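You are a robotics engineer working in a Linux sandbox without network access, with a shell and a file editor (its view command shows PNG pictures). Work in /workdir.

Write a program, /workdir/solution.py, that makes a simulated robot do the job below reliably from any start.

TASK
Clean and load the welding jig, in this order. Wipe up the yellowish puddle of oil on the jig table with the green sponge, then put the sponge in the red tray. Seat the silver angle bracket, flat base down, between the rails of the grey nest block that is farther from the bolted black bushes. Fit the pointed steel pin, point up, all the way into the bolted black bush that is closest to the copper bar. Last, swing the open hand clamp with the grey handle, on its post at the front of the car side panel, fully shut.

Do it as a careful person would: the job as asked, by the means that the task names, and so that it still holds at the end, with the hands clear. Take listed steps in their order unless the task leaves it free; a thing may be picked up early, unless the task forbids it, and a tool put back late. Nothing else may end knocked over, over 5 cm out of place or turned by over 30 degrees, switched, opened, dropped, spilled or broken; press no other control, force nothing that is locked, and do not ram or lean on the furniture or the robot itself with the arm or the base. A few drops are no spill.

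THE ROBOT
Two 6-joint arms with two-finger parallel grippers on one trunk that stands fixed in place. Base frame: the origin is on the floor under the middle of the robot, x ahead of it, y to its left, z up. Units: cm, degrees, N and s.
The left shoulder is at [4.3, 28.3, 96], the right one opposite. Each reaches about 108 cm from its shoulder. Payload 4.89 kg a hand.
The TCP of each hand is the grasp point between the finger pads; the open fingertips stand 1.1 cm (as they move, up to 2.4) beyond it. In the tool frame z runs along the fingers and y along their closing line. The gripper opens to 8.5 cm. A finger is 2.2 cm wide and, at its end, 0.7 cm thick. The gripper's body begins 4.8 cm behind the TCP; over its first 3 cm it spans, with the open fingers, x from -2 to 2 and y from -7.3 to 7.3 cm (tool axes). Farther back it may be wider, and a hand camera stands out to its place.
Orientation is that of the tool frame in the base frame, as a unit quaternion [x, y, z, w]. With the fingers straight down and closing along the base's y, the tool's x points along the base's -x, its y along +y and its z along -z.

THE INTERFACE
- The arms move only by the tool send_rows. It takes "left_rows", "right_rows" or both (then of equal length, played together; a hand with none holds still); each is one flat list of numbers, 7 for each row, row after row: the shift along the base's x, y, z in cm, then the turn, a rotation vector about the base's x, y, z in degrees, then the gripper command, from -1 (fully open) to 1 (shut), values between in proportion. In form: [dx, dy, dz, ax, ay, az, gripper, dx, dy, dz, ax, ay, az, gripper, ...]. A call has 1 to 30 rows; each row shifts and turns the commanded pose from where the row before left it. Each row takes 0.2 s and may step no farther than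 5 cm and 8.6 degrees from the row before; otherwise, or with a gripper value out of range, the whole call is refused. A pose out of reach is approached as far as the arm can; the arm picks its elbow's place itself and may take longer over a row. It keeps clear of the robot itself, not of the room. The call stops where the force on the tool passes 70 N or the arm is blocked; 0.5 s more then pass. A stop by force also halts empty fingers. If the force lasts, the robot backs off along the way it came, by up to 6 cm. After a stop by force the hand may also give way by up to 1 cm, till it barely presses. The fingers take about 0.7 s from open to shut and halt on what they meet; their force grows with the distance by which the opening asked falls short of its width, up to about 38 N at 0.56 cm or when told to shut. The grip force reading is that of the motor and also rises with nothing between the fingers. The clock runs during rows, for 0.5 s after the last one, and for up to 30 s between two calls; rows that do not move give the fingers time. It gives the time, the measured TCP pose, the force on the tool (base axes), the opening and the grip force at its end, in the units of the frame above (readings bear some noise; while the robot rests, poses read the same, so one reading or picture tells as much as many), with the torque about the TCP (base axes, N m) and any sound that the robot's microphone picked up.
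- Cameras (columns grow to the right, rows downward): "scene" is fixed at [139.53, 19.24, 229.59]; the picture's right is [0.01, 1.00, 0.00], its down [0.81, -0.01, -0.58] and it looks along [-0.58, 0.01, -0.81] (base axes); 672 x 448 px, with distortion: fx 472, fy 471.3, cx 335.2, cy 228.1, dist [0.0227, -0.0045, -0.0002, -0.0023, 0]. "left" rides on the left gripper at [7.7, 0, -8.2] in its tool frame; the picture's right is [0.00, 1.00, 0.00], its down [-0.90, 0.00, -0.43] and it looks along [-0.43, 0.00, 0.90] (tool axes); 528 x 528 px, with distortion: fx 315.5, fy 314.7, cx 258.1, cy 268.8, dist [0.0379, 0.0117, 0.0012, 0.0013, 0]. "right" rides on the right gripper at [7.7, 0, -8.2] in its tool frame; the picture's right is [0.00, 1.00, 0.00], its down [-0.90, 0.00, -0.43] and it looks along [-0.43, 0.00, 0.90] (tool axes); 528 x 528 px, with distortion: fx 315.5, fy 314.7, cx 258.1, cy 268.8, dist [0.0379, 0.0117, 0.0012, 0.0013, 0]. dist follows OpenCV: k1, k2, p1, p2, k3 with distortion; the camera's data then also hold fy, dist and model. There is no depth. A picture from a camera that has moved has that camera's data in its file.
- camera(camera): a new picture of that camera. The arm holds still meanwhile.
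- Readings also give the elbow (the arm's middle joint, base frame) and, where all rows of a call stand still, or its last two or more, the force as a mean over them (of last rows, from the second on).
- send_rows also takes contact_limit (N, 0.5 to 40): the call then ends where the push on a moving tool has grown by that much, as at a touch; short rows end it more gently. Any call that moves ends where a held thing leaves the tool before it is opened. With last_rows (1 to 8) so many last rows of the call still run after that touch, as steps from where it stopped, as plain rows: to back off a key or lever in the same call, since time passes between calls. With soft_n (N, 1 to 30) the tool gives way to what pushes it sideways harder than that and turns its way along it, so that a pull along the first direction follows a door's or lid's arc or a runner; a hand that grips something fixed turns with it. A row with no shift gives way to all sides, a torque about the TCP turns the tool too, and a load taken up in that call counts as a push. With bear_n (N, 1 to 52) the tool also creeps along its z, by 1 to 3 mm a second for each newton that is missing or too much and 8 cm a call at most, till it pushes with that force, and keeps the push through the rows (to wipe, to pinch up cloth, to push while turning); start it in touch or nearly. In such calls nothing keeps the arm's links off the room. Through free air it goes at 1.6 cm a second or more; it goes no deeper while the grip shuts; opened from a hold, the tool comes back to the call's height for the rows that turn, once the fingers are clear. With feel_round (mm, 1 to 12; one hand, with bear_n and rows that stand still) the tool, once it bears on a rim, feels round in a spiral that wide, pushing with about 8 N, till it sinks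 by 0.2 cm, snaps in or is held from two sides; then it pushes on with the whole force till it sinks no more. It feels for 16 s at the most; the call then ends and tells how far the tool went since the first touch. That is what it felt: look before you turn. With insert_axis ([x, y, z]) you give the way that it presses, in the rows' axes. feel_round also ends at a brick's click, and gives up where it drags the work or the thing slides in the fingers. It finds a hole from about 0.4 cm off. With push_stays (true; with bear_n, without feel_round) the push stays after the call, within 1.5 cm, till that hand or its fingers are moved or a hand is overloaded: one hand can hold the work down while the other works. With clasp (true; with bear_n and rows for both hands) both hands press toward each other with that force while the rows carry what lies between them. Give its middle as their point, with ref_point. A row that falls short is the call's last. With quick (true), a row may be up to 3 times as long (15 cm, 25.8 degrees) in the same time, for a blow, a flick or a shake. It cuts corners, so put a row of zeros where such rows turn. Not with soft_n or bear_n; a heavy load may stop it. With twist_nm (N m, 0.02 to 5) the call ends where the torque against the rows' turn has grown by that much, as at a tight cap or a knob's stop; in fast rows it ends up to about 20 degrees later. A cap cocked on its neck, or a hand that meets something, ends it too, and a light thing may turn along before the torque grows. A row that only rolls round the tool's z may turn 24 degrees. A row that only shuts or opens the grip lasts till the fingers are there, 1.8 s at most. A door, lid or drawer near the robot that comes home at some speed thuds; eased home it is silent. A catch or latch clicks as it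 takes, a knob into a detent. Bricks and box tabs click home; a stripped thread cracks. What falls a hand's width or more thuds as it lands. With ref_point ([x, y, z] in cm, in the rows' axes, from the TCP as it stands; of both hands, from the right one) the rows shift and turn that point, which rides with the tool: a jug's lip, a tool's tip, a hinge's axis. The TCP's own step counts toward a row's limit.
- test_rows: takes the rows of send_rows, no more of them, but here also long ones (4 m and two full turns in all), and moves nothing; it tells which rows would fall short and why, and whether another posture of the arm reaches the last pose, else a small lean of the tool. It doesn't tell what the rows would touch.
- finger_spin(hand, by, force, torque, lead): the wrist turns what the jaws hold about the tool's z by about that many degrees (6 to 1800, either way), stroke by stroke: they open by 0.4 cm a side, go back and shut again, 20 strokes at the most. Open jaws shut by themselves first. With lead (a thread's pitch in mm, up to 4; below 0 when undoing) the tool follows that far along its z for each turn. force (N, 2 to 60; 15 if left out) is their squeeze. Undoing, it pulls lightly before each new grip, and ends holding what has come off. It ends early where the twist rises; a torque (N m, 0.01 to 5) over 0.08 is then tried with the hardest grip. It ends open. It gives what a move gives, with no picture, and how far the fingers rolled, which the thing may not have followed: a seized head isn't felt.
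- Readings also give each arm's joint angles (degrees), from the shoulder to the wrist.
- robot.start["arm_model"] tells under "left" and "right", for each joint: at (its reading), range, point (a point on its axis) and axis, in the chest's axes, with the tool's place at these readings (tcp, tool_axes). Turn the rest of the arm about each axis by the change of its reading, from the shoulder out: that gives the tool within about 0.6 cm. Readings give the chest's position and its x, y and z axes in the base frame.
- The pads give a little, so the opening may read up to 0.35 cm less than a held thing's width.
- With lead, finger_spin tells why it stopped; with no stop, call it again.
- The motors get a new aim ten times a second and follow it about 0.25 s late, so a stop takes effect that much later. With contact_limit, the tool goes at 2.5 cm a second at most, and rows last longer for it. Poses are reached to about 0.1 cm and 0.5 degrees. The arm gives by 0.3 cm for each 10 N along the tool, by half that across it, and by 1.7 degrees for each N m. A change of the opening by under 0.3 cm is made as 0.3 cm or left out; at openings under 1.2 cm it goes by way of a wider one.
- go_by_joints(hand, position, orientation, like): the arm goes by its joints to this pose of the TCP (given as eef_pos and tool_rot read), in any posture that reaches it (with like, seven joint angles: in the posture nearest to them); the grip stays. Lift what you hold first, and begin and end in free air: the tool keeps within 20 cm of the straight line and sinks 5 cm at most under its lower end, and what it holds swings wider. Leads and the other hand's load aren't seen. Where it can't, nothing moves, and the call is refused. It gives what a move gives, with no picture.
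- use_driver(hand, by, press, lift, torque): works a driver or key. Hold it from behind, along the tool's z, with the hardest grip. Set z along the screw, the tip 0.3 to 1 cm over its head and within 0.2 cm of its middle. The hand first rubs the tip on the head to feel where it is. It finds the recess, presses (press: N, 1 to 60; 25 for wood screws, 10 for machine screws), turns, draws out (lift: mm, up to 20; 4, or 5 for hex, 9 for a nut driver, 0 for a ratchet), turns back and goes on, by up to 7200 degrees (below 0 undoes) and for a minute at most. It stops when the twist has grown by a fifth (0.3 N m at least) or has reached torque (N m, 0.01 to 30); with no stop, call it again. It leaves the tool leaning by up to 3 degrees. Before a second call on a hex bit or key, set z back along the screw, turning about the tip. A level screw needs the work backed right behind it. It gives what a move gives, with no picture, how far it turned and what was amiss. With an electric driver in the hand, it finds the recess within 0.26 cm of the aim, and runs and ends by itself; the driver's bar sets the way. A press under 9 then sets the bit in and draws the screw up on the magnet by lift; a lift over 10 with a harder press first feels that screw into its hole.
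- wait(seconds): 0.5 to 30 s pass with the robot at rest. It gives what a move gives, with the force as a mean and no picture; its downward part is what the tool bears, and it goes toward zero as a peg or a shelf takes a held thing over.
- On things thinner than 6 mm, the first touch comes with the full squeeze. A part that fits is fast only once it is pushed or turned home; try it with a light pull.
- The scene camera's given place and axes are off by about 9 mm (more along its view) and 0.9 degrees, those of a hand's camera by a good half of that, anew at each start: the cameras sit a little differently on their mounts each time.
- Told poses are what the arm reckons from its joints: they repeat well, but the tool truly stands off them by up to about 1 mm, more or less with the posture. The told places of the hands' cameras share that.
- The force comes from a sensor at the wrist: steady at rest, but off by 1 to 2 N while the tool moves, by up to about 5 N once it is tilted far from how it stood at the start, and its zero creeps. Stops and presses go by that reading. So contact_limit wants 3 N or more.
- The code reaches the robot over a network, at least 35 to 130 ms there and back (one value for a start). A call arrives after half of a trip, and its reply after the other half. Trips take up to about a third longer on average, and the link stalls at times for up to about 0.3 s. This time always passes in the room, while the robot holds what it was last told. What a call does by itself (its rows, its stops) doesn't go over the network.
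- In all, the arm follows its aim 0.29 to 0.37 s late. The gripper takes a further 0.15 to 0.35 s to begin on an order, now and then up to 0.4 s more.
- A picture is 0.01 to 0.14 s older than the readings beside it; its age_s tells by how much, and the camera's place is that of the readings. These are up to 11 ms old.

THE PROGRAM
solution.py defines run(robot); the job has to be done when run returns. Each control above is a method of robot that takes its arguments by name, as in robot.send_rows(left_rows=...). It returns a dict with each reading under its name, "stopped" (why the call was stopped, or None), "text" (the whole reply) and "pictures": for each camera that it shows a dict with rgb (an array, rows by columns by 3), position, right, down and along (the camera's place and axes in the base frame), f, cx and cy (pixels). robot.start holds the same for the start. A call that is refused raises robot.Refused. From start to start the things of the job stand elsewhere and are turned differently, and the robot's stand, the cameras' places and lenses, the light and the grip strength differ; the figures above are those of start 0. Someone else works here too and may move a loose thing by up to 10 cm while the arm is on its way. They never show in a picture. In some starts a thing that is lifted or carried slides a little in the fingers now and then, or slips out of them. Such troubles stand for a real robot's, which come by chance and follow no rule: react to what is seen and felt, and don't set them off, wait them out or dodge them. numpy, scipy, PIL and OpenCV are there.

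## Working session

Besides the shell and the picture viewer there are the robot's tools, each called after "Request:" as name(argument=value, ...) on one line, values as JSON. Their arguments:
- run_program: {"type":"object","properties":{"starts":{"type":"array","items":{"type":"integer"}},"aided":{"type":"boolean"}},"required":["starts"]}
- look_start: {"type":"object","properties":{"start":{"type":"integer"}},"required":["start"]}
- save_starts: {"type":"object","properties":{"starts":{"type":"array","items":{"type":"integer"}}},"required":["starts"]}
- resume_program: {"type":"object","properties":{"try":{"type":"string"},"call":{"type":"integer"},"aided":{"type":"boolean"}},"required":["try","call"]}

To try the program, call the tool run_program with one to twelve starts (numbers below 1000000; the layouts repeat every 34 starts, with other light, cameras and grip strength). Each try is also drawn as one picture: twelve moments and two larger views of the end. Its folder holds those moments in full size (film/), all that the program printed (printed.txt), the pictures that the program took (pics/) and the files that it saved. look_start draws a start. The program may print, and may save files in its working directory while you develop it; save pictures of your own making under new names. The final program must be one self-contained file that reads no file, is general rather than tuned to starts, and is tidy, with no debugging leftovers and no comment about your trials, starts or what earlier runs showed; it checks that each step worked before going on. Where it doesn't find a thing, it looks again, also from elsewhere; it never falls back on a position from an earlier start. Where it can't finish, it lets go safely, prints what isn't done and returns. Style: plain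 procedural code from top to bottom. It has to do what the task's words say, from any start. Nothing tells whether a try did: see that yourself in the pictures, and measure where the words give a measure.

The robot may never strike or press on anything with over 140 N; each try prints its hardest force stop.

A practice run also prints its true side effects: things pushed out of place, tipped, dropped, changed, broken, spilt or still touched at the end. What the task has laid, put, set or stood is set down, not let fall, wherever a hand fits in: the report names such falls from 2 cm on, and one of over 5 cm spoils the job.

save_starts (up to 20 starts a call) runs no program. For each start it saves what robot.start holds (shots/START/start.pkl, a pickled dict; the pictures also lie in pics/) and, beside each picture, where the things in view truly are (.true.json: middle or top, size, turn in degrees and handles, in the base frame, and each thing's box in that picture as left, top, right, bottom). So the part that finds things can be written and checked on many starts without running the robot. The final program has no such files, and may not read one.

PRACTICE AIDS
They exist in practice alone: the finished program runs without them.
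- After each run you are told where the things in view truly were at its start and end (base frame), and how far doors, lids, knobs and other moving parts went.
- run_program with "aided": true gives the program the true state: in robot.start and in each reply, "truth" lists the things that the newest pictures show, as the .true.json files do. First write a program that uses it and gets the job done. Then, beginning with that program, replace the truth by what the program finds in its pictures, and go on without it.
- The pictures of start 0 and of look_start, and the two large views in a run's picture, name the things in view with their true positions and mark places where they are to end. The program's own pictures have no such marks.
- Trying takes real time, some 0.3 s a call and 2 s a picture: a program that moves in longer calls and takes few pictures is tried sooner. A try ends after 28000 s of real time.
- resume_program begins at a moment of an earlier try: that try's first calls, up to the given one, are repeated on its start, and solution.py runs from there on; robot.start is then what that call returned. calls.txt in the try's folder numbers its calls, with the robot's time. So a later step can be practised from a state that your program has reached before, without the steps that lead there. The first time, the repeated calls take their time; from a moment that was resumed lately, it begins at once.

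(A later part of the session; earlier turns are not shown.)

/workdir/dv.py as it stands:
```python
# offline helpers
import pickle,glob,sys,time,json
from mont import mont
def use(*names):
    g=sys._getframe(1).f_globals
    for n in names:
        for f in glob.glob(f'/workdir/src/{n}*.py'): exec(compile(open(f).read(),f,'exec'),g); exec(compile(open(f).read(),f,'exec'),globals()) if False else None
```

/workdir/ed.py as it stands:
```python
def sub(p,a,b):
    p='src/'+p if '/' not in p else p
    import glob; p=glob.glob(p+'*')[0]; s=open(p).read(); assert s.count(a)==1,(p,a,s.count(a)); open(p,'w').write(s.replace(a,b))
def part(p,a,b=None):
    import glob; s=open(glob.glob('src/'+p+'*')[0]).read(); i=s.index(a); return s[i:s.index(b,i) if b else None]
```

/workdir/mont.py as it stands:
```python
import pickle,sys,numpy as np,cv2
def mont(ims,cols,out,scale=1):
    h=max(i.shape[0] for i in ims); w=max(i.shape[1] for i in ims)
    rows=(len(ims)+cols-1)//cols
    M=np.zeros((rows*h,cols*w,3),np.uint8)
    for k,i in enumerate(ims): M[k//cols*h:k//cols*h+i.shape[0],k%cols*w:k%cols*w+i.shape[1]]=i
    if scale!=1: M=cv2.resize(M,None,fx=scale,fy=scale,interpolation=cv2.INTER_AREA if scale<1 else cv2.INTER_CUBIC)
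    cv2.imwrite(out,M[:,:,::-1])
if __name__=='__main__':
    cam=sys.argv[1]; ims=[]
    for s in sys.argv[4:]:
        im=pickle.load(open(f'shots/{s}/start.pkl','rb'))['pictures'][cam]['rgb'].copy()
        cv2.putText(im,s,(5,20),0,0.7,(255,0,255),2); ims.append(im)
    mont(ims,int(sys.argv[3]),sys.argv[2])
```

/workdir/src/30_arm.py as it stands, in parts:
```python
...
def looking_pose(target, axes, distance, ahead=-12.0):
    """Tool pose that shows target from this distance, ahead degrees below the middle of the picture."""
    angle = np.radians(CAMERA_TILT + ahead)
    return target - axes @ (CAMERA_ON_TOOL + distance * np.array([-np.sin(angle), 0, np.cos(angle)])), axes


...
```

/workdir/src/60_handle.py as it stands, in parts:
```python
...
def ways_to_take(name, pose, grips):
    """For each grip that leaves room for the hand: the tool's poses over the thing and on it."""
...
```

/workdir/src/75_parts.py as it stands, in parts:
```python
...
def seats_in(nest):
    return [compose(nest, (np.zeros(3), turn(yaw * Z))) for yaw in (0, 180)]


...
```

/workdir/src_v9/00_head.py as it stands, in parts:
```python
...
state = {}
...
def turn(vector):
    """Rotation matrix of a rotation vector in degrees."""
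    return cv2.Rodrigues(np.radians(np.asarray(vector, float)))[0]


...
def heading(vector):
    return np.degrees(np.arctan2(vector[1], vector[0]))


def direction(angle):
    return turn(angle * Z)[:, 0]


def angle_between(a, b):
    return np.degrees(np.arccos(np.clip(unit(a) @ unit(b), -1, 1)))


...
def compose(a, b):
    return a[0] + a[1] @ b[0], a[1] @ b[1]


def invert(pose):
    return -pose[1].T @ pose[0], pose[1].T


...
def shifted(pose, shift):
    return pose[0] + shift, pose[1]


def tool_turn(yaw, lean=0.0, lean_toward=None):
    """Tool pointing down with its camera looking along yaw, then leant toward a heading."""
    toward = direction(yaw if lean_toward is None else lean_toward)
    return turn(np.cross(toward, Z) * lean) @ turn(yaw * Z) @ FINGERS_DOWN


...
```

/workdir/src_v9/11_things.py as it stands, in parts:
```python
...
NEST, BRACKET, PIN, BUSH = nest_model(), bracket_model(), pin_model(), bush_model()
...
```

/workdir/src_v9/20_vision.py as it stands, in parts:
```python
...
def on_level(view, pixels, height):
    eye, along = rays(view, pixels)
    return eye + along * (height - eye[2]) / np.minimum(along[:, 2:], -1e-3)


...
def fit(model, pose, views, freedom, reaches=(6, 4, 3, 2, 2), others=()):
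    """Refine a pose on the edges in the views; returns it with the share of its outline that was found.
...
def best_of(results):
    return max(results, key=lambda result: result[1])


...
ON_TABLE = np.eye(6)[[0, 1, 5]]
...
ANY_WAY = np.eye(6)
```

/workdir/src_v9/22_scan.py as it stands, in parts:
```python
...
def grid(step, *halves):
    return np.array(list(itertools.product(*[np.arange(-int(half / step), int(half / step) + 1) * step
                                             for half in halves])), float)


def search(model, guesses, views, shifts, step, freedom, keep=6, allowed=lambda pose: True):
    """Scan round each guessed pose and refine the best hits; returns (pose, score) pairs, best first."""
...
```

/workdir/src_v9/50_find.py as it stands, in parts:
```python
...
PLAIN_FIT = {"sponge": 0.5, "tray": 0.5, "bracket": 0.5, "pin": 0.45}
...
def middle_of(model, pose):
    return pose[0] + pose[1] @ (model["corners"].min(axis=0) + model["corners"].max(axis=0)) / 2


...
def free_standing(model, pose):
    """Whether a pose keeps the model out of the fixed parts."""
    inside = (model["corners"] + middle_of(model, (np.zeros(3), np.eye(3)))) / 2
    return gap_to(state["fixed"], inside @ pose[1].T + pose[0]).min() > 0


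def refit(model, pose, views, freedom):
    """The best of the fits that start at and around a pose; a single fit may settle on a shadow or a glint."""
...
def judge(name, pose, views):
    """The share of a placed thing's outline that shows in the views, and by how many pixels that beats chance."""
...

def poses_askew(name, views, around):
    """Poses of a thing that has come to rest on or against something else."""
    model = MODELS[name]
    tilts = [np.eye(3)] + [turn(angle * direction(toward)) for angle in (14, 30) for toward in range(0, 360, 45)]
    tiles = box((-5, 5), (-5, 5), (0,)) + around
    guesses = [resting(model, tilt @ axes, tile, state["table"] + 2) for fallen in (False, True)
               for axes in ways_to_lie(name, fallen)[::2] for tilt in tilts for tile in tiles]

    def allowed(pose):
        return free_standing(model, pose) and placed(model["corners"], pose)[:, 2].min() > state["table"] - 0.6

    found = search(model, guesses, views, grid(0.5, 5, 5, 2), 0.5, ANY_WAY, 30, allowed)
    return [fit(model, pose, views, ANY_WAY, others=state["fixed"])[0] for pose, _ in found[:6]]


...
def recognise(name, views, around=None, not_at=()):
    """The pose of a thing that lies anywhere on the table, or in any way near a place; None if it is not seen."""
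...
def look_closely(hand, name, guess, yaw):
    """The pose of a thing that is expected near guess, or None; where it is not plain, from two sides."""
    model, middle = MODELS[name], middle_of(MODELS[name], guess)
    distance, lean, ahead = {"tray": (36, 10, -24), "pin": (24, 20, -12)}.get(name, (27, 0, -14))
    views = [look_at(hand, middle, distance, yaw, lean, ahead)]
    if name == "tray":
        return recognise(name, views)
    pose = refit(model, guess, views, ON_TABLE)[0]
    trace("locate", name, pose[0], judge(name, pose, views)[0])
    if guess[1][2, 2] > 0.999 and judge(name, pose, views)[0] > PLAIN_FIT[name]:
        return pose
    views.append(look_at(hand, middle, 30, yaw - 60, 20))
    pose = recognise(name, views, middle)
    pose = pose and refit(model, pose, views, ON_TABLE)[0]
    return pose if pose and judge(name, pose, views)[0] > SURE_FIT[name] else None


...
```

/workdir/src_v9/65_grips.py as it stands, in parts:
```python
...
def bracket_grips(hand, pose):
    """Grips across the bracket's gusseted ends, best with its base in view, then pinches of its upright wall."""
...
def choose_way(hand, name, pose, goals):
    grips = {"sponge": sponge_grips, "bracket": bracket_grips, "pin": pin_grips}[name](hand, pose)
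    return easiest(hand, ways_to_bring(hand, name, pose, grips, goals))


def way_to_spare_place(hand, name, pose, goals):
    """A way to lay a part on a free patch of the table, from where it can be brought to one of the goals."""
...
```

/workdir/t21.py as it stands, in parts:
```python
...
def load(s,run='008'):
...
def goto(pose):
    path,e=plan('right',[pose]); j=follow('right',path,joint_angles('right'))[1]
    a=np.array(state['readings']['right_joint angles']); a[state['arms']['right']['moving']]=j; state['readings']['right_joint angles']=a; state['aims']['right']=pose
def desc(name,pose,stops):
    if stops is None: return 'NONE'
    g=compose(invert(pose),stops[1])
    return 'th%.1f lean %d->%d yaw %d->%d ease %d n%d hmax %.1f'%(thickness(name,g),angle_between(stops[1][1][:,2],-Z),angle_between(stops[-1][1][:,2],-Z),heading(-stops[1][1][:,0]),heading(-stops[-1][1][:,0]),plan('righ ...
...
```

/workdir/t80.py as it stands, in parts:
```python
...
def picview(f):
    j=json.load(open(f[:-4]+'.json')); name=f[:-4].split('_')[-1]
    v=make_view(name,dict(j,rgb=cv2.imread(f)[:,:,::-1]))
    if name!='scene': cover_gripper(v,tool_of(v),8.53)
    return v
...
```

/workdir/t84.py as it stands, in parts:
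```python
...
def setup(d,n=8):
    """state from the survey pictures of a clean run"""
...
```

```bash
cd /workdir && cat src/60_handle.py src/65_grips.py
```

```text
# ---------------------------------------------------------------- picking up and carrying

def hand_points(width):
    """Points on the outside of the fingers, the gripper's body and the camera, in the tool's frame."""
    tip, outer = fingertip_reach(width), width / 2 + 0.75
    half = np.vstack([box((-1.1, 0, 1.1), (width / 2, outer), tip - np.arange(0, 4, 0.8)),
                      box((-1.5, 1.5), (width / 2 + 0.3, outer + 0.8), tip - np.arange(2.4, 4.5, 0.8)),
                      box((-2, 2), (width / 2, outer + 0.7, outer + 2.2), (tip - 4.8,)),
                      box((-3, 0, 3), (0, 3.5, 7.3), (-6.5,)),
                      box((-2, 2), (2.5,), (-2, 1.5)) + CAMERA_ON_TOOL])
    return np.vstack([half, half * (1, -1, 1)])


def thickness(name, grip):
    """How much of a thing is between the pads; a grip is the tool's pose in the thing's own frame."""
    closing = np.abs(grip[1][:, 1])
    return {"sponge": 6.6, "bracket": 8.0 if closing[0] > 0.7 else 0.25, "pin": 8.1 if closing[2] > 0.7 else 1.8}[name]


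def roomy_opening(name, grip):
    return min(thickness(name, grip) + (1.2 if name == "pin" else 1.9), FULL_OPENING)


def way_out(tool):
    """The direction nearest to straight up in which the open fingers slide off a thing."""
    closing = tool[1][:, 1]
    return unit(Z - closing[2] * closing)


def room_for_hand(name, tool, width, margin=0.28):
    """Whether the open hand can come down round a thing to this pose, and go up from it."""
    points = np.vstack([placed(hand_points(width), tool) + lift * way_out(tool) for lift in (0, 1.5, 3)])
    return gap_to(neighbours(name), points).min() > margin and points[:, 2].min() > state["table"] + 0.12


def carrying_path(name, grasp, start, goal, other_way):
    """Tool poses that bring a held thing from just over start to just over goal, clear of all below."""
    tools = [compose(pose, invert(grasp)) for pose in (start, goal)]
    tools = tools[:1] + between(*tools, 2.0, other_way)
    load = np.vstack([placed(MODELS[name]["points"][::7], grasp), hand_points(thickness(name, invert(grasp)))])
    points = np.vstack([placed(load, tool) for tool in tools])
    floor = np.full(len(points), state["table"] + TRAY_HEIGHT * (name == "sponge"))
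    for model, pose in neighbours(name):
        heights = placed(model["corners"], pose)[:, 2]
        near = gap_to([(model, pose)], np.c_[points[:, :2], np.full(len(points), heights.min() + 0.2)]) < 2.5
        floor[near] = np.maximum(floor[near], heights.max())
    lifts = (floor + 1.2 - points[:, 2]).reshape(len(tools), -1).max(axis=1)
    heights = np.array([tool[0][2] for tool in tools]) + np.maximum(lifts, 0)
    steps_apart = np.abs(np.subtract.outer(*[np.arange(len(tools))] * 2))
    heights = (heights - 0.8 * np.maximum(steps_apart - 1, 0)).max(axis=1)
    return [(at_height(tool[0], height), tool[1]) for tool, height in zip(tools, heights)]


def ways_to_take(name, pose, grips):
    """For each grip that leaves room for the hand: the tool's poses over the thing and on it."""
    takes = []
    for grip in grips:
        tool = compose(pose, grip)
        blocked = any(np.linalg.norm(tool[0] - place) < 1 and np.linalg.norm(turn_vector(tool[1] @ axes.T)) < 8
                      for place, axes in state["blocked"])
        if not blocked and room_for_hand(name, tool, roomy_opening(name, grip)):
            takes.append([shifted(tool, 5 * way_out(tool)), tool])
    return takes


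def ways_to_bring(hand, name, pose, grips, goals):
    """The tool's poses for each way of taking a thing and bringing it to one of the goals."""
    takes = [take for take in ways_to_take(name, pose, grips) if plan(hand, take, 8.0)[1] > 0]
    goals = sorted(goals, key=lambda goal: np.linalg.norm(turn_vector(goal[1] @ pose[1].T)))
    for other_way, take, goal in itertools.product((False, True), takes, goals):
        grip = compose(invert(pose), take[1])
        end = compose(goal, grip)
        if angle_between(end[1][:, 2], -Z) < 62 and room_for_hand(name, end, roomy_opening(name, grip), 0.12):
            yield take + carrying_path(name, invert(grip), pose, goal, other_way) + [end]


def lower_to_touch(hand, goal, force, step=0.3):
    """Go down to goal unless something is touched first; returns whether it was."""
    return move(hand, goal, step, contact_limit=force) is not None


def check_hold(hand):
    """The fingers have to stand at the width of the thing and press on it."""
    least, most, force = {"sponge": (1.5, 6.5, 2.5), "bracket": (0.08, 8.3, 8), "pin": (0.6, 8.3, 8)}[state["held"]]
    if not (least < opening(hand) < most and state["readings"][hand + "_grasp_force"] > force):
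        raise Mishap(f"the {state['held']} is not in the fingers")


def line_up(hand, wanted, within=0.03):
    """Bring the grasp to a pose, and correct the small error with which the arm settles there."""
    move(hand, compose(wanted, invert(state["grasp"])), 2.0)
    for count in range(12):
        (place, axes), aim = held_pose(hand), state["aims"][hand]
        miss, twist = flat(wanted[0] - place), turn_vector(wanted[1] @ axes.T)[2]
        if max(np.linalg.norm(miss), abs(twist) / 10) < within + 0.004 * count:
            break
        move(hand, (aim[0] + 0.7 * miss, turn(0.7 * twist * Z) @ aim[1]))
    trace("lined up", count, miss, twist)


def view_axes(hand):
    """Level axes with y along the fingers' closing line."""
    return turn((heading(tool_pose(hand)[1][:, 1]) - 90) * Z)


def note_grasp(hand, view, pose):
    """Keep a held part's pose against the tool and against the camera, whose told places differ a little."""
    state["grasp"] = compose(invert(tool_pose(hand)), pose)
    state["grasp in view"] = compose(invert(view["told"]), pose)


def measure_grasp(hand, name, freedom):
    """See exactly how a part lies in the shut fingers, which have drawn it to their middle.

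    The bracket's height is left free, here and at the nest, so that the camera's error of range cancels out.
    """
    view, before, axes = look(hand), state["things"][name], view_axes(hand)
    centred = shifted(before, axes[:, 1] * (axes[:, 1] @ (held_pose(hand)[0] - before[0])))
    lifts, freedom = (grid(0.15, 0, 0, 0.31), LEVEL) if name == "bracket" else (np.zeros((1, 3)), freedom)
    pose, score = search(CLOSE_MODELS[name], [shifted(centred, lift) for lift in lifts], [view],
                         grid(0.1, 0.5, 0.2, 0) @ axes.T, 0.1, freedom)[0]
    trace("gripped", (pose[0] - centred[0]) @ axes, score)
    note_grasp(hand, view, pose if score > 0.3 else centred)


def pick_up(hand, name, stops):
    """Bring the open fingers round a thing, watching that it stays where it was seen, and shut them."""
    hover, grip = stops[0], compose(invert(state["things"][name]), stops[1])
    freedom = SLIDING if name == "pin" and state["things"][name][1][2, 2] > 0.99 else ON_TABLE
    state["grasp"], approach = invert(grip), 3.5 * way_out(hover)
    travel(hand, (at_height(hover[0], max(hover[0][2], state["table"] + CRUISING_HEIGHT - 2)), hover[1]))
    set_opening(hand, roomy_opening(name, grip))
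    pose = confirm(hand, name, freedom)
    line_up(hand, shifted(pose, approach), 0.12)
    touched = lower_to_touch(hand, shifted(state["aims"][hand], -approach), 5, 0.5)
    if touched and held_pose(hand)[0][2] > pose[0][2] + 0.3:
        state["blocked"].append(stops[1])
        raise Mishap(f"the fingers met something on their way to the {name}")
    pose = confirm(hand, name, freedom)
    if np.linalg.norm(flat(pose[0] - held_pose(hand)[0])) > 0.2:
        move(hand, shifted(state["aims"][hand], flat(pose[0] - held_pose(hand)[0])))
    set_opening(hand, 4.2 if name == "sponge" else 0)
    if name != "sponge":
        measure_grasp(hand, name, freedom)
    state["held"] = name
    check_hold(hand)
    state["blocked"] = []


def carry(hand, *goals, short=0.0):
    """Lift the held thing and bring it over the first goal within reach, or to this distance short of it."""
    start = compose(state["aims"][hand], state["grasp"])
    paths = [carrying_path(state["held"], state["grasp"], start, goal, other_way)
             for other_way in (False, True) for goal in goals]
    path = easiest(hand, paths, 5) or max(paths, key=lambda path: plan(hand, path)[1])
    travel(hand, path[0], step=2.0)
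    travel(hand, *[pose for pose in path[1:] if np.linalg.norm(flat(pose[0] - path[-1][0])) >= short])
    check_hold(hand)


def gap_below(hand):
    """The height of the held thing's lowest corner above the table."""
    return placed(MODELS[state["held"]]["corners"], held_pose(hand))[:, 2].min() - state["table"]


def let_go(hand):
    """Open the fingers, and take the hand straight up and clear."""
    name = state["held"]
    if name:
        gap = gap_below(hand)
        state["things"][name], state["held"] = shifted(held_pose(hand), -gap * (gap < 1) * Z), None
        set_opening(hand, roomy_opening(name, invert(state["grasp"])))
    move(hand, shifted(state["aims"][hand], 3 * way_out(state["aims"][hand])))
    rise(hand, state["table"] + CRUISING_HEIGHT)


def lower_to_rest(hand):
    """Lower the held thing till it rests on something."""
    lower_to_touch(hand, shifted(state["aims"][hand], -(gap_below(hand) + 0.6) * Z), 3.5)


def put_aside(hand, axes):
    """Bring the held thing, turned to these axes, to rest on a free patch of the table."""
    carry(hand, *[(place, axes) for place in state["free places"]])
    lower_to_rest(hand)


def set_down(hand):
    lower_to_rest(hand)
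    let_go(hand)


def start_anew(hand, mishap):
    """After a mishap: take the hand clear, and expect a lost thing on the table, a little way back."""
    print(f"Beginning anew: {mishap}.")
    lost = state["held"]
    came_from = state["things"].get(lost)
    let_go(hand)
    if lost:
        model, last = MODELS[lost], state["things"][lost]
        way_back = flat(came_from[0] - last[0])
        place = middle_of(model, last) + way_back * 3 / max(np.linalg.norm(way_back), 3)
        state["things"][lost] = resting(model, swing(last[1][:, 2], Z) @ last[1], place, state["table"])


def watch_grasp(hand, view):
    """See whether the held part has slid between the pads, and note how it is held now; returns how plain that is."""
    check_hold(hand)
    tool, model, before = tool_pose(hand), CLOSE_MODELS[state["held"]], compose(view["told"], state["grasp in view"])
    note_grasp(hand, view, before)
    between_pads = [np.r_[tool[1][:, 0], 0, 0, 0], np.r_[tool[1][:, 2], 0, 0, 0], np.r_[0, 0, 0, tool[1][:, 1]]]
    unmoved = fit(model, before, [view], np.zeros((1, 6)), (2,))[1]
    guesses = [compose(compose(tool, (Z, turn(angle * Y))), shifted(state["grasp"], -Z)) for angle in range(-36, 37, 4)]
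    found = search(model, guesses, [view], grid(0.15, 1.8, 0, 1.8) @ tool[1].T, 0.15, between_pads, 4)
    found += [fit(model, before, [view], between_pads, reaches) for reaches in ((2, 2, 2), (6, 4, 3, 2, 2))]
    pose, score = best_of(found)
    trace("in hand", state["held"], unmoved, score, (pose[0] - before[0]) @ tool[1], turn_vector(pose[1] @ before[1].T) @ tool[1])
    if score > max(unmoved + 0.15, 0.3):
        note_grasp(hand, view, pose)
        return score
    return unmoved


def nudges(hand, spacing, reach):
    """Sideways offsets to try in turn, nearest first; a picture tells least about the distance along its view."""
    offsets = [offset for offset in grid(spacing, reach, reach, 0) if np.linalg.norm(offset) < reach]
    offsets.sort(key=lambda offset: np.linalg.norm(offset * (1, 1.1, 1)))
    return np.array(offsets[:1] + offsets) @ view_axes(hand).T


def lower_into(hand, seat, depth):
    """Line the held part up over an opening of this depth, and lower it till it touches."""
    line_up(hand, shifted(seat, (depth + 0.5) * Z))
    lower_to_touch(hand, shifted(state["aims"][hand], -(depth + 0.9) * Z), 3.5, 0.15)
    trace("down", state["held"], held_pose(hand)[0][2] - seat[0][2])


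def lift_to(hand, height):
    """Raise the held part till its underside is at this height."""
    move(hand, shifted(state["aims"][hand], (height - held_pose(hand)[0][2]) * Z), 1.0)


# ---------------------------------------------------------------- choosing a grip

def handy_first(hand, pose, yaws):
    """The yaws of the tool against a thing, sorted by how little they twist the wrist."""
    return sorted(yaws, key=lambda yaw: abs(wrap(heading(pose[1][:, 0]) + yaw - outward(hand, pose[0]) + 10)))


def sponge_grips(hand, pose, heights=(4.1,)):
    """Grips on the sponge's long sides, at its middle or nearer to an end."""
    return [(np.array([along, 0, height]), tool_turn(yaw)) for height in heights for along in (0, 2.2, -2.2)
            for yaw in handy_first(hand, pose, (0, 180))]


def bracket_grips(hand, pose):
    """Grips across the bracket's gusseted ends, best with its base in view, then pinches of its upright wall."""
    grips = []
    for leans, yaws in (((15, 0, 30), (90,)), ((15, 0, 30), (-90,)), ((-15, -30), (90, -90)),
                        ((0, -15, 15, -28, 28), (0, 180)), ((45, -45, 60, -60, 85, -85), (90, -90))):
        for lean, yaw in itertools.product(leans, handy_first(hand, pose, yaws)):
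            axes = tool_turn(yaw, lean)
            half_tip = 1.1 * np.abs(axes[:, 0])
            if yaw % 180:
                tip, width = np.array([0, 2.35 - half_tip[1], 1.55 + half_tip[2]]), 8.0
            else:
                tip, width = np.array([0, 2.375, 1.75 + half_tip[2]]), 0.25
            grips.append((tip - axes[:, 2] * fingertip_reach(width), axes))
    return grips


def pin_grips(hand, pose):
    """Grips on the upper shank that slant toward the foot; on a fallen pin also at the foot, or from end to end."""
    axis, tools = pose[1][:, 2], []
    if axis[2] > 0.8:
        for lean, twist in itertools.product((40, 48), (35, -35, 60, -60, 90, -90, 125, -125)):
            toward = outward(hand, pose[0]) + twist
            axes = swing(Z, axis) @ tool_turn(toward + 180, lean, toward)
            tools.append((pose[0] + 5.7 * axis - axes[:, 2], axes))
    else:
        slants = ((45, 180), (37, 180), (0, 0), (0, 180), (15, 0), (25, 180), (30, 0), (-25, 0), (-25, 180), (-45, 180))
        for along, (lean, twist) in itertools.product((5.1, 1.4), slants):
            axes = tool_turn(heading(-axis) + twist, lean, heading(-axis))
            tip = pose[0] + along * axis + Z * (1.1 * abs(axes[2, 0]) - 0.85)
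            tools.append((tip - axes[:, 2] * fingertip_reach(1.8), axes))
        for lean, twist in itertools.product((0, 20, -20, 40, -40), (90, -90)):
            axes = tool_turn(heading(axis) + twist, lean)
            tip = pose[0] + 4 * axis + Z * (1.1 * abs(axes[2, 0]) - 1.0)
            tools.append((tip - axes[:, 2] * fingertip_reach(8.1), axes))
    return [compose(invert(pose), tool) for tool in tools]


def choose_way(hand, name, pose, goals):
    grips = {"sponge": sponge_grips, "bracket": bracket_grips, "pin": pin_grips}[name](hand, pose)
    return easiest(hand, ways_to_bring(hand, name, pose, grips, goals))


def way_to_spare_place(hand, name, pose, goals):
    """A way to lay a part on a free patch of the table, from where it can be brought to one of the goals."""
    lying = max(ways_to_lie(name, False) + ways_to_lie(name, True), key=lambda axes: axes[2] @ pose[1][2])
    spares = [resting(MODELS[name], turn(yaw * Z) @ lying, place, state["table"])
              for yaw in range(0, 360, 45) for place in state["free places"]]
    spares = (spare for spare in spares if choose_way(hand, name, spare, goals))
    return choose_way(hand, name, pose, list(itertools.islice(spares, 6)))


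def free_slides(pin):
    """The shifts that are open to a fallen pin; first those to more room, toward the free patch and along it."""
    points, home, slides = placed(PIN["points"][::3], pin), unit(flat(state["free places"][0] - pin[0])), []
    for angle, length in itertools.product(range(0, 360, 15), (7, 4)):
        slide = length * direction(heading(pin[1][:, 2]) + angle)
        gaps = [gap_to(neighbours("pin"), points + share * slide).min() for share in (0, 0.1, 0.25, 0.5, 0.75, 1)]
        if min(gaps) > min(gaps[0], 0.4) - 0.1 and slide @ home > -0.5 * length:
            slides.append((min(gaps[-1], 3) + 0.3 * slide @ home + abs(direction(angle)[0]), slide))
    return [slide for _, slide in sorted(slides, key=lambda option: -option[0])]


def ways_to_press(hand, pin):
    """The tool's poses within reach that set the nearly shut fingertips astride a fallen pin, next to its collar."""
    axis, leans = pin[1][:, 2], [(0, 0)] + list(itertools.product((20, 40), (0, 45, -45, 90, -90, 180)))
    for (lean, twist), along, yaw in itertools.product(leans, (4.9, 1.8), (0, 180)):
        axes = tool_turn(heading(axis) + yaw, lean, outward(hand, pin[0]) + twist)
        lower_edge = pin[0] + along * axis + 0.65 * unit(np.cross(axis, np.cross(axis, axes[:, 2])))
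        tip = lower_edge + 1.1 * np.clip(5 * axes[2, 0], -1, 1) * axes[:, 0]
        tool = (tip - axes[:, 2] * fingertip_reach(DRAGGING_OPENING), axes)
        if room_for_hand("pin", tool, DRAGGING_OPENING) and plan(hand, [tool], 8.0)[1] > 0:
            yield tool


def ways_to_drag(hand, pin):
    for slide, tool in itertools.product(free_slides(pin)[:10], ways_to_press(hand, pin)):
        if all(room_for_hand("pin", shifted(tool, share * slide), DRAGGING_OPENING) for share in (0.3, 0.6, 1)):
            yield [shifted(tool, 3 * Z), tool, shifted(tool, slide)]


def drag_pin(hand, hover, press, end):
    """Press on a fallen pin that no grip reaches, and slide it to where there is more room."""
    slide = end[0] - press[0]
    trace("drag", "lean", angle_between(press[1][:, 2], -Z), slide, plan(hand, [hover, press, end])[1])
    travel(hand, (at_height(hover[0], state["table"] + CRUISING_HEIGHT - 2), hover[1]))
    set_opening(hand, DRAGGING_OPENING)
    move(hand, hover)
    lower_to_touch(hand, shifted(press, -0.9 * Z), 4)
    here, state["things"]["pin"] = state["aims"][hand], shifted(state["things"]["pin"], slide)
    send(hand, [here] * 6 + between(here, shifted(here, slide), 0.3), bear_n=10, insert_axis=[0, 0, -1])
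    trace("dragged", state["aims"][hand][0] - press[0], state["readings"][hand + "_contact_force"])
    with contextlib.suppress(Mishap):
        move(hand, shifted(state["aims"][hand], 2.5 * Z), 0.3)  # The robot may report the pin as lost here.
    rise(hand, state["table"] + CRUISING_HEIGHT)
    set_opening(hand, FULL_OPENING)


def take_part(hand, name, goals):
    """Pick a part up in a grip that suits one of the goals, and return that goal.

    Where no such grip is to be had, the part is first laid on a free patch of the table, or dragged toward it.
    """
    for _ in range(5):
        pose = locate(hand, name)
        direct = choose_way(hand, name, pose, goals)
        stops = direct or way_to_spare_place(hand, name, pose, goals)
        if stops is None:
            stops = easiest(hand, ways_to_drag(hand, pose), 8) if name == "pin" and pose[1][2, 2] < 0.5 else None
            if stops is None:
                break
            drag_pin(hand, *stops)
            continue
        goal = compose(stops[-1], compose(invert(stops[1]), pose))
        trace("way", name, direct is not None, "lean", angle_between(stops[1][1][:, 2], -Z), angle_between(stops[-1][1][:, 2], -Z), "yaw", heading(-stops[1][1][:, 0]), heading(-stops[-1][1][:, 0]), thickness(name, compose(invert(pose), stops[1])), plan(hand, stops)[1])
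        pick_up(hand, name, stops)
        if direct:
            return goal
        carry(hand, goal)
        set_down(hand)
    raise Trouble(f"there is no room to take the {name}")
```

```bash
cd /workdir && cat src/75_parts.py src/90_run.py; cat dev/droploop.py; cat dev/fault.py
```

```text
# ---------------------------------------------------------------- step 2: the bracket

def seats_in(nest):
    return [compose(nest, (np.zeros(3), turn(yaw * Z))) for yaw in (0, 180)]


def nearest_seat(nest, bracket):
    return max(seats_in(nest), key=lambda seat: seat[1][:, 0] @ bracket[1][:, 0])


def lower_bracket(hand, nest):
    """Line the held bracket up with the pocket and lower it between the rails; failing that, onto the table."""
    for count, nudge in enumerate(nudges(hand, 0.1, 0.23)):
        view = look(hand)
        if watch_grasp(hand, view) < PLAIN_FIT["bracket"] and count > 5:
            break
        seen, score = fit(NEST, nest, [view], LEVEL, others=[(BRACKET, held_pose(hand))])
        trace("nest", round(score, 2), (seen[0] - nest[0]) @ nest[1], turn_vector(seen[1] @ nest[1].T))
        trusted = score > 0.3 and np.linalg.norm(seen[0] - nest[0]) < 0.5
        seat = nearest_seat(seen if trusted else nest, held_pose(hand))
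        lower_into(hand, shifted(seat, nudge), RAIL_HEIGHT)
        if held_pose(hand)[0][2] < seat[0][2] + 0.4:
            return
        lift_to(hand, seat[0][2] + RAIL_HEIGHT + 1)
    put_aside(hand, nearest_seat(nest, held_pose(hand))[1])


def bracket_seated(hand, nest):
    """Whether the bracket lies level on the floor of the pocket; on a rail it would tilt by 14 degrees."""
    guess = state["things"]["bracket"]
    if np.linalg.norm(flat(guess[0] - nest[0])) > 10:
        return False
    views = [look_at(hand, nest[0], 22, state["back"] + twist, lean) for twist, lean in ((-50, 0), (10, 10))]
    pose, score = best_of([fit(BRACKET, start, views, ANY_WAY, others=[(NEST, nest)])
                           for start in [guess] + seats_in(nest)])
    offset = (pose[0] - nest[0]) @ nest[1]
    trace("seated", round(score, 2), offset, angle_between(pose[1][:, 2], Z))
    if score < PLAIN_FIT["bracket"]:
        return False
    state["things"]["bracket"] = pose
    return np.abs(offset).max() < 0.3 and angle_between(pose[1][:, 2], Z) < 5


def seat_bracket(hand, nest):
    for _ in range(ATTEMPTS):
        try:
            carry(hand, take_part(hand, "bracket", seats_in(nest)))
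            lower_bracket(hand, nest)
            let_go(hand)
        except Mishap as mishap:
            start_anew(hand, mishap)
        if bracket_seated(hand, nest):
            return
    raise Trouble("the bracket is not seated")


# ---------------------------------------------------------------- step 3: the pin

def upright_over(place, pin):
    return place, swing(pin[1][:, 2], Z) @ pin[1]


def lower_pin(hand, bush):
    """Line the held pin up with the bore and push it home; failing that, stand it on the table."""
    for nudge in nudges(hand, 0.5, 0.6):
        watch_grasp(hand, look(hand))
        lower_into(hand, upright_over(bush[0] + nudge, held_pose(hand)), BUSH_HEIGHT)
        if held_pose(hand)[0][2] > bush[0][2] + 0.3:
            send(hand, [state["aims"][hand]] * 2, bear_n=10, feel_round=6, insert_axis=[0, 0, -1])
            trace("felt", held_pose(hand)[0] - bush[0])
        if held_pose(hand)[0][2] < bush[0][2] + 1.8:
            return
        lift_to(hand, bush[0][2] + BUSH_HEIGHT + 1)
    put_aside(hand, upright_over(bush[0], held_pose(hand))[1])


def pin_fitted(hand, bush):
    """Whether the pin stands in the bush with its collar down on the rim."""
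    guess = state["things"]["pin"]
    if np.linalg.norm(flat(guess[0] - bush[0])) > 10:
        return False
    views = [look_at(hand, bush[0] + 4 * Z, 20, state["back"] + twist, lean) for twist, lean in ((-70, 30), (0, 30))]
    pose, score = best_of([fit(PIN, start, views, ANY_WAY, others=[(BUSH, bush)])
                           for start in (guess, upright_over(bush[0], guess))])
    trace("fitted", round(score, 2), pose[0] - bush[0], angle_between(pose[1][:, 2], Z))
    if score < PLAIN_FIT["pin"]:
        return False
    state["things"]["pin"] = pose
    return abs(pose[0][2] - bush[0][2]) < 0.25 and np.linalg.norm(pose[0] - bush[0]) < 0.5


def bring_pin(hand, bush):
    """Take the pin, see exactly where the bush is while the pin does not yet hide it, and lower the pin into it."""
    goal = take_part(hand, "pin", [(bush[0], turn(yaw * Z)) for yaw in range(0, 360, 30)])
    carry(hand, goal, short=4.5)
    view = look(hand)
    watch_grasp(hand, view)
    seen, score = fit(BUSH, bush, [view], SLIDING, (8, 5, 3, 2, 2), [(PIN, held_pose(hand))])
    trace("bush", round(score, 2), seen[0] - bush[0])
    carry(hand, upright_over(bush[0], goal))
    lower_pin(hand, seen if score > 0.4 else bush)
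    let_go(hand)


def fit_pin(hand, bush):
    for _ in range(ATTEMPTS):
        try:
            bring_pin(hand, bush)
        except Mishap as mishap:
            start_anew(hand, mishap)
        if pin_fitted(hand, bush):
            return
    raise Trouble("the pin is not in the bush")


# ---------------------------------------------------------------- the whole job

def trace(*words):
    pass


def begin(robot):
    start = robot.start
    state.clear()
    state.update(robot=robot, readings=dict(start), room=[], table=0.0, things={}, fixed=[], blocked=[], held=None,
                 arms={hand: read_arm(start, hand) for hand in ("left", "right")},
                 mounts={name: np.zeros(6) for name in ("left", "right", "scene")},
                 grips={"left": -1.0, "right": -1.0})
    state["aims"] = {hand: tool_pose(hand) for hand in state["arms"]}


def make_safe():
    """Set down whatever a hand holds, and take the hands clear."""
    for hand in state["arms"]:
        try:
            if state["held"] and state["grips"][hand] > -0.5:
                set_down(hand)
            set_opening(hand, FULL_OPENING)
            rise(hand, state["table"] + CRUISING_HEIGHT)
        except Mishap as mishap:
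            start_anew(hand, mishap)


def twice(step, *arguments):
    """Do a step; if it fails, put things down and try once more."""
    try:
        return step(*arguments)
    except Exception as trouble:
        trace(__import__("traceback").format_exc())
        print(f"Trying again: {trouble}.")
        make_safe()
        return step(*arguments)


def run(robot):
    begin(robot)
    to_do = ["wipe up the oil", "put the sponge in the tray", "seat the bracket", "fit the pin", "shut the clamp"]
    first_views = {name: view_of(name, picture) for name, picture in robot.start["pictures"].items()}
    try:
        hand, nest, bush, views = twice(survey, list(first_views.values()))
        clamp = spot_clamp(first_views["scene"], (HANDLE_OPEN,))
        if clamp:
            keep_clear_of(clamp)
        puddle = find_puddle(hand, views)
        state["free places"] = [at_height(state["things"]["sponge"][0], state["table"]), puddle.mean(axis=0)]
        steps = ((wipe_oil, puddle), (stow_sponge,), (seat_bracket, nest), (fit_pin, bush), (shut_clamp, clamp))
        for step, *arguments in steps:
            twice(step, hand, *arguments)
            to_do.pop(0)
        print("The job is done.")
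    except Exception as trouble:
        trace(__import__("traceback").format_exc())
        print(f"Stopped: {trouble}. Not done: {', '.join(to_do)}.")
        make_safe()

# dev only: the harness lets parts fall all along their way, to exercise the recovery code
def _drop_along(hand,goal,share):
    start=compose(state['aims'][hand],state['grasp'])
    paths=[carrying_path(state['held'],state['grasp'],start,goal,o) for o in(False,True)]
    path=max(paths,key=lambda p:min(plan(hand,p)[1],5)); travel(hand,path[0],step=2.0)
    k=max(2,int(len(path)*share+.5)); full=plan(hand,path[1:k+2])[0]; rows=rows_along(hand,full[:-4] ) if len(full)>4 else None
    if rows: send(hand,full[:-4])
    state['grips'][hand]=float(np.clip(1-2*(opening(hand)+1.2)/8.5,-1,1))
    trace('FAULT drop',state['held'],middle_of(MODELS[state['held']],held_pose(hand)))
    send(hand,full[-4:]+[full[-1]]*2); raise Mishap('dropped')
def _run(robot):
    rng=np.random.default_rng(int(robot.start['pictures']['scene']['rgb'].astype(np.int64).sum())); begin(robot)
    first_views={name:view_of(name,picture) for name,picture in robot.start['pictures'].items()}
    hand,nest,bush,views=survey(list(first_views.values())); puddle=find_puddle(hand,views)
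    state['free places']=[at_height(state['things']['sponge'][0],state['table']),puddle.mean(axis=0)]
    stow_sponge(hand); res=[]
    for name,goals,finish,where,N in(('bracket',seats_in(nest),seat_bracket,nest,NB),('pin',[(bush[0],turn(yaw*Z)) for yaw in range(0,360,30)],fit_pin,bush,NP)):
        home=state['things'][name]; n=bad=0
        try:
            while n<N and bad<6:
                try:
                    goal=take_part(hand,name,goals); n+=1; bad=0
                    if np.linalg.norm(flat(held_pose(hand)[0]-goal[0]))<7:
                        carry(hand,(home[0],goal[1]))
                    _drop_along(hand,goal,rng.uniform(.35,1))
                except Mishap as e:
                    trace('MISHAP',e); bad+=1; start_anew(hand)
                    t=[t for t in robot.log[-1][2].get('truth',[]) if ('gusset' if name=='bracket' else 'locating') in t['name']]
            finish(hand,where); res.append(f'{name} ok {n}')
        except Trouble as e:
            res.append(f'{name} FAILED after {n}: {e}'); make_safe()
    print(res)
NB,NP=4,5

# dev only: the harness itself displaces or drops things, or falsifies the grasp, to exercise the recovery code
_F={}; _send=send; _locate=locate; _inner=_run
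KINDS=dict(sponge=('drop','move','slide'),bracket=('drop','move','slide'),pin=('drop','drop','move','slide'))
def send(hand,path,**options):
    f=_F.get(state.get('held'))
    if f and not _F['busy'] and f[0] in('drop','slide') and not options and len(path)>1:
        far=sum(np.linalg.norm(b[0]-a[0]) for a,b in zip([state['aims'][hand]]+path,path))
        if far>f[1]:
            k=max(1,int(len(path)*f[1]/far)); name=state['held']; _F.pop(name); _again(name); _send(hand,path[:k]); rng=_F['rng']
            if f[0]=='drop':
                trace('FAULT drop',name,held_pose(hand)[0]); g=state['grips'][hand]
                set_opening(hand,min(opening(hand)+1.5,8.5) if name!='sponge' else 8.5); _send(hand,[state['aims'][hand]]*3)
                raise Mishap('the held thing slipped out')
            d=np.array([rng.uniform(-.6,.6),0,rng.uniform(-.8,.1)]); a=rng.uniform(-10,10); trace('FAULT slide',name,d,a)
            g0=state['grasp']; state['grasp']=compose((d+Z,turn(a*Y)),shifted(g0,-Z))
            if name!='sponge': state['grasp in view']=compose(state['grasp in view'],compose(invert(g0),state['grasp']))
            return _send(hand,path[k:])
        _F[state['held']]=(f[0],f[1]-far)
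    return _send(hand,path,**options)
def locate(hand,name):
    f=_F.get(name)
    if f and f[0]=='move' and not _F['busy']:
        _F.pop(name); _again(name); _F['busy']=True; rng=_F['rng']; pose=_locate(hand,name); M=MODELS[name]
        for _ in range(200):
            g=(pose[0]+rng.uniform(4,10)*direction(rng.uniform(0,360)),turn(rng.uniform(-20,20)*Z)@pose[1])
            if gap_to(neighbours(name),placed(M['points'],g)).min()<.8 or (g[0]-state['strip'][1])@direction(state['back'])<-8: continue
            stops=choose_way(hand,name,pose,[g])
            if stops: break
        pick_up(hand,name,stops); carry(hand,g); set_down(hand); trace('FAULT move',name,pose[0],g[0])
        state['things'][name]=pose; _F['busy']=False
        look_at(hand,middle_of(M,pose),27,state['back'])
        return pose
    return _locate(hand,name)
FAR={'sponge':60,'bracket':30,'pin':30}
def _again(name):
    rng=_F['rng']; _F['n'+name]=_F.get('n'+name,0)+1
    if _F['n'+name]<2: _F[name]=('drop',rng.uniform(1,FAR[name]*.7))
def _run(robot):
    rng=np.random.default_rng(int(robot.start['pictures']['scene']['rgb'].astype(np.int64).sum())); _F.clear(); _F.update(rng=rng,busy=False)
    for name,kinds in KINDS.items():
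        _F[name]=(kinds[rng.integers(len(kinds))],rng.uniform(1,FAR[name]))
    _out.append('FAULTS '+str({k:(v[0],round(v[1])) for k,v in _F.items() if k in KINDS}))
    _inner(robot)
```

```bash
cd /workdir && cp -r src src_v10 && cat > e1.py <<'EOF'
from ed import *
sub('50','''    found = search(model, guesses, views, grid(0.5, 5, 5, 2), 0.5, ANY_WAY, 30, allowed)
    return [fit(model, pose, views, ANY_WAY, others=state["fixed"])[0] for pose, _ in found[:6]]
''','''    found = search(model, guesses, views, grid(0.5, 5, 5, 2), 0.5, ANY_WAY, 30, allowed)
    return [rock_into_place(model, pose, views, allowed) for pose, _ in found[:6]]
''')
sub('50','''def poses_askew(''','''def rock_into_place(model, pose, views, allowed):
    """Refit a pose from tilts about its middle, for as long as that makes it fit better."""
    best = fit(model, pose, views, ANY_WAY, others=state["fixed"])
    for _ in range(3):
        middle = middle_of(model, best[0])
        starts = [compose((middle, turn(tilt)), shifted(best[0], -middle)) for tilt in 12 * np.r_[np.eye(3), -np.eye(3)]]
        results = [fit(model, start, views, ANY_WAY, (8, 6, 4, 3, 2, 2), state["fixed"]) for start in starts]
        best, before = best_of([best] + [result for result in results if allowed(result[0])]), best[1]
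        if best[1] < before + 0.02:
            break
    return best[0]


def poses_askew(''')
sub('50','''    if guess[1][2, 2] > 0.999 and judge(name, pose, views)[0] > PLAIN_FIT[name]:
        return pose
''','''    standing = guess[1][2, 2] > 0.999 and (name == "pin" or free_standing(model, pose))
    if standing and judge(name, pose, views)[0] > PLAIN_FIT[name]:
        return pose
''')
EOF
python3 e1.py; cat t80.py | head -40; cat > t86.py <<'EOF'
from t84 import *
d='runs/048_start20429'; nest,bush=setup(d); P=lambda k:picview(f'{d}/pics/{k}_right.png')
V=[P('123'),P('127')]; mid=on_level(V[0],np.array([258,269-79.]),state['table']+1.8)[0]; print('around',mid)
t=time.time(); r=recognise('bracket',V,mid); print(r and (middle_of(BRACKET,r),heading(r[1][:,0]),angle_between(r[1][:,2],Z)),time.time()-t)
if r:
    q=refit(BRACKET,r,V,ON_TABLE); print(q[1],judge('bracket',q[0],V))
for p in poses_askew('bracket',V,mid): print(middle_of(BRACKET,p),round(heading(p[1][:,0])),round(angle_between(p[1][:,2],Z)),judge('bracket',p,V))
EOF
python3 t86.py
```

```text
from dv import *
use('00','10','11','2','30','40'); exec(open('dvv.py').read())
def picview(f):
    j=json.load(open(f[:-4]+'.json')); name=f[:-4].split('_')[-1]
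    v=make_view(name,dict(j,rgb=cv2.imread(f)[:,:,::-1]))
    if name!='scene': cover_gripper(v,tool_of(v),8.53)
    return v
if __name__=='__main__':
  for f in sorted(glob.glob('runs/045_start6830/pics/*right.png'))[:6]:
    v=picview(f); T=tints(v); print(f[-13:],[d.round(1) for d in blue_dots(v)])
    for P in ([60,-36,74.05],[60,-76,74.05]):
        if in_sight(v,np.array(P))[0]:
            u=project(v,np.array(P)).round().astype(int); w=T[max(u[1]-10,0):u[1]+10,max(u[0]-10,0):u[0]+10].reshape(-1,3); c=v['rgb'][max(u[1]-10,0):u[1]+10,max(u[0]-10,0):u[0]+10].reshape(-1,3); k=w[:,0].argmin()
            print('   ',u,w[k],c[k],np.median(w,0),np.median(c,0),(w[:,0]<-.42).sum())
around [64.98 23.81 72.88]
    recognise bracket poses_fallen 41 0.41 [73.74 29.77 73.58] 90
    recognise bracket poses_askew 50 0.45 [71.54 28.59 76.11] 90
    recognise bracket poses_askew 267 0.59 [68.02 25.28 77.43] 32
(array([68.02, 25.28, 77.43]), np.float64(30.607351830602873), np.float64(31.79148224103073)) 40.6506872177124
0.5797093014719937 (np.float64(0.5883556695917505), np.float64(381.27174680956176))
[71.54 28.59 76.11] -65 90 (np.float64(0.45239355925833197), np.float64(70.88771833584312))
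[68.02 25.28 77.43] 31 32 (np.float64(0.5881793168396398), np.float64(381.09670647912435))
[68.01 25.27 77.44] 31 32 (np.float64(0.5876693560876003), np.float64(380.6127679841044))
[67.77 25.26 78.68] 32 17 (np.float64(0.38749347835237924), np.float64(168.79605432328898))
[67.92 25.19 77.7 ] -149 52 (np.float64(0.4023661354071844), np.float64(164.5524133989211))
[68.48 27.7  76.22] -143 104 (np.float64(0.3164973427376273), np.float64(40.541297809354965))
```

```bash
cd /workdir && cat t21.py | head -50; cat dv.py | head -40; ls runs/048_start20429; grep -n "" runs/048_start20429/calls.txt | sed -n 100,135p | cut -c1-200
```

```text
from dv import *
use('00','10','11','2','30','40','50','60','65','70','75','80','90'); exec(open('dvv.py').read())
class Fake:
    Refused=Exception
    def test_rows(s,**k): return {'text':''}
def load(s,run='008'):
    d=f'runs/{run}_start{s}'; st=pickle.load(open(d+'/state.pkl','rb')); log=pickle.load(open(d+'/log.pkl','rb'))
    state.clear(); state.update(st); state['robot']=Fake(); state['held']=None; state['blocked']=[]
    fp=st['fixedposes']; state['fixed']=list(zip([COPPER,NEST,NEST,BUSH,BUSH],fp))
    nest,bush=fp[1],fp[3]; V=direction(st['back']); U=np.cross(V,Z); O=at_height(nest[0],st['table'])
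    state['room']=[(BACK_OF_JIG,(O,turn((st['back']-90)*Z))),(CLAMP_POST,(at_height(O-28*U+11*V,117.5),turn((st['back']-90)*Z)))]
    rd={}
    for n,k,r in log[:60]:
        if n!='test_rows': rd.update(r)
    state['readings']=rd; state['aims']={h:tool_pose(h) for h in('left','right')}
    J=turn((st['back']-90)*Z)
    state['things']=dict(tray=(O-24*U-16*V,J),sponge=(O-24*U-16*V+.3*Z,J),bracket=(O+21*U-11*V,J),pin=(O+35*U-13*V,J))
    state['free places']=[O+21*U-26*V,O+U-18*V]
    return nest,bush,O,U,V,J
def goto(pose):
    path,e=plan('right',[pose]); j=follow('right',path,joint_angles('right'))[1]
    a=np.array(state['readings']['right_joint angles']); a[state['arms']['right']['moving']]=j; state['readings']['right_joint angles']=a; state['aims']['right']=pose
def desc(name,pose,stops):
    if stops is None: return 'NONE'
    g=compose(invert(pose),stops[1])
    return 'th%.1f lean %d->%d yaw %d->%d ease %d n%d hmax %.1f'%(thickness(name,g),angle_between(stops[1][1][:,2],-Z),angle_between(stops[-1][1][:,2],-Z),heading(-stops[1][1][:,0]),heading(-stops[-1][1][:,0]),plan('right',stops)[1],len(stops),max(s[0][2] for s in stops[2:])-stops[1][0][2])
if __name__=='__main__':
  for s in (0,1,15,24,28,29,32):
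    nest,bush,O,U,V,J=load(s)
    goto(looking_pose(state['things']['bracket'][0],tool_turn(state['back']),27,-14))
    t=time.time(); p=state['things']['bracket']; print(s,'bracket',desc('bracket',p,choose_way('right','bracket',p,seats_in(nest))),round(time.time()-t,1))
    state['things']['bracket']=nest
    t=time.time(); p=state['things']['pin']; print(s,'pin    ',desc('pin',p,choose_way('right','pin',p,[(bush[0], turn(yaw * Z)) for yaw in range(0, 360, 30)])),round(time.time()-t,1))
# offline helpers
import pickle,glob,sys,time,json
from mont import mont
def use(*names):
    g=sys._getframe(1).f_globals
    for n in names:
        for f in glob.glob(f'/workdir/src/{n}*.py'): exec(compile(open(f).read(),f,'exec'),g); exec(compile(open(f).read(),f,'exec'),globals()) if False else None
calls.txt
film
film.png
pics
printed.txt
solution.py
100:100 134.2 s send_rows
101:101 134.3 s camera
102:102 134.6 s test_rows
103:103 135.9 s send_rows
104:104 136.0 s camera
105:105 136.3 s test_rows
106:106 138.9 s send_rows
107:107 138.9 s camera
108:108 169.1 s test_rows
109:109 172.0 s send_rows
110:110 172.1 s camera
111:111 172.2 s test_rows
112:112 174.5 s send_rows
113:113 174.6 s camera
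114:114 174.7 s test_rows
115:115 176.8 s send_rows
116:116 176.9 s camera
117:117 188.5 s test_rows
118:118 191.7 s send_rows
119:119 191.8 s camera
120:120 192.2 s test_rows
121:121 196.0 s send_rows
122:122 196.1 s camera
123:123 226.2 s test_rows
124:124 228.8 s send_rows
125:125 228.8 s camera
126:126 229.0 s test_rows
127:127 231.3 s send_rows
128:128 231.4 s camera
129:129 231.5 s test_rows
130:130 233.6 s send_rows
131:131 233.7 s camera
132:132 245.7 s test_rows
133:133 249.2 s send_rows
134:134 249.3 s camera
135:135 249.4 s test_rows
```

```bash
cd /workdir && cat > t87.py <<'EOF'
from t84 import *
d='runs/048_start20429'; nest,bush=setup(d); P=lambda k:picview(f'{d}/pics/{k}_right.png')
V=[P('123'),P('127')]
c=np.array([68,25.3,77.4]); R=turn(31*direction(134+90))@turn(31*Z); T,sc=fit(BRACKET,(c-R@[0,0,1.8],R),V,ANY_WAY,(8,6,4,3,2,2),state['fixed'])
J=(nest[0],turn((state['back']-90)*Z))
pickle.dump(compose(invert(J),T),open('askew29.pkl','wb')); print(nest[0],state['back'],compose(invert(J),T))
EOF
python3 t87.py; cat > t88.py <<'EOF'
from t21 import *
def trace(*w): pass
rel=pickle.load(open('askew29.pkl','rb'))
for s in (29,0,1,15,24,28,32):
    nest,bush,O,U,V,J=load(s); p=compose((nest[0],J),rel); state['things']['bracket']=p
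    goto(looking_pose(p[0],tool_turn(state['back']),27,-14)); t=time.time()
    w=choose_way('right','bracket',p,seats_in(nest)); print(s,'direct',desc('bracket',p,w),len(ways_to_take('bracket',p,bracket_grips('right',p))),round(time.time()-t,1))
    if w is None:
        w=way_to_spare_place('right','bracket',p,seats_in(nest)); print(s,'spare',desc('bracket',p,w),round(time.time()-t,1))
EOF
python3 t88.py
```

```text
[64.28 27.46 74.08] 45.001649913241415 (array([5.13, 1.08, 1.77]), array([[ 0.25, -0.82, -0.52],
       [ 0.96,  0.27,  0.02],
       [ 0.12, -0.51,  0.85]]))
29 direct NONE 14 0.2
29 spare NONE 2.4
0 direct th8.0 lean 17->14 yaw 118->45 ease 28 n17 hmax 2.7 14 0.3
1 direct th8.0 lean 17->14 yaw 118->44 ease 47 n17 hmax 2.7 14 0.2
15 direct th8.0 lean 17->14 yaw 118->45 ease 31 n17 hmax 2.7 14 0.2
24 direct NONE 14 0.2
24 spare NONE 2.5
28 direct th8.0 lean 17->14 yaw 73->0 ease 38 n17 hmax 2.7 14 0.3
32 direct NONE 14 0.2
32 spare NONE 3.3
```

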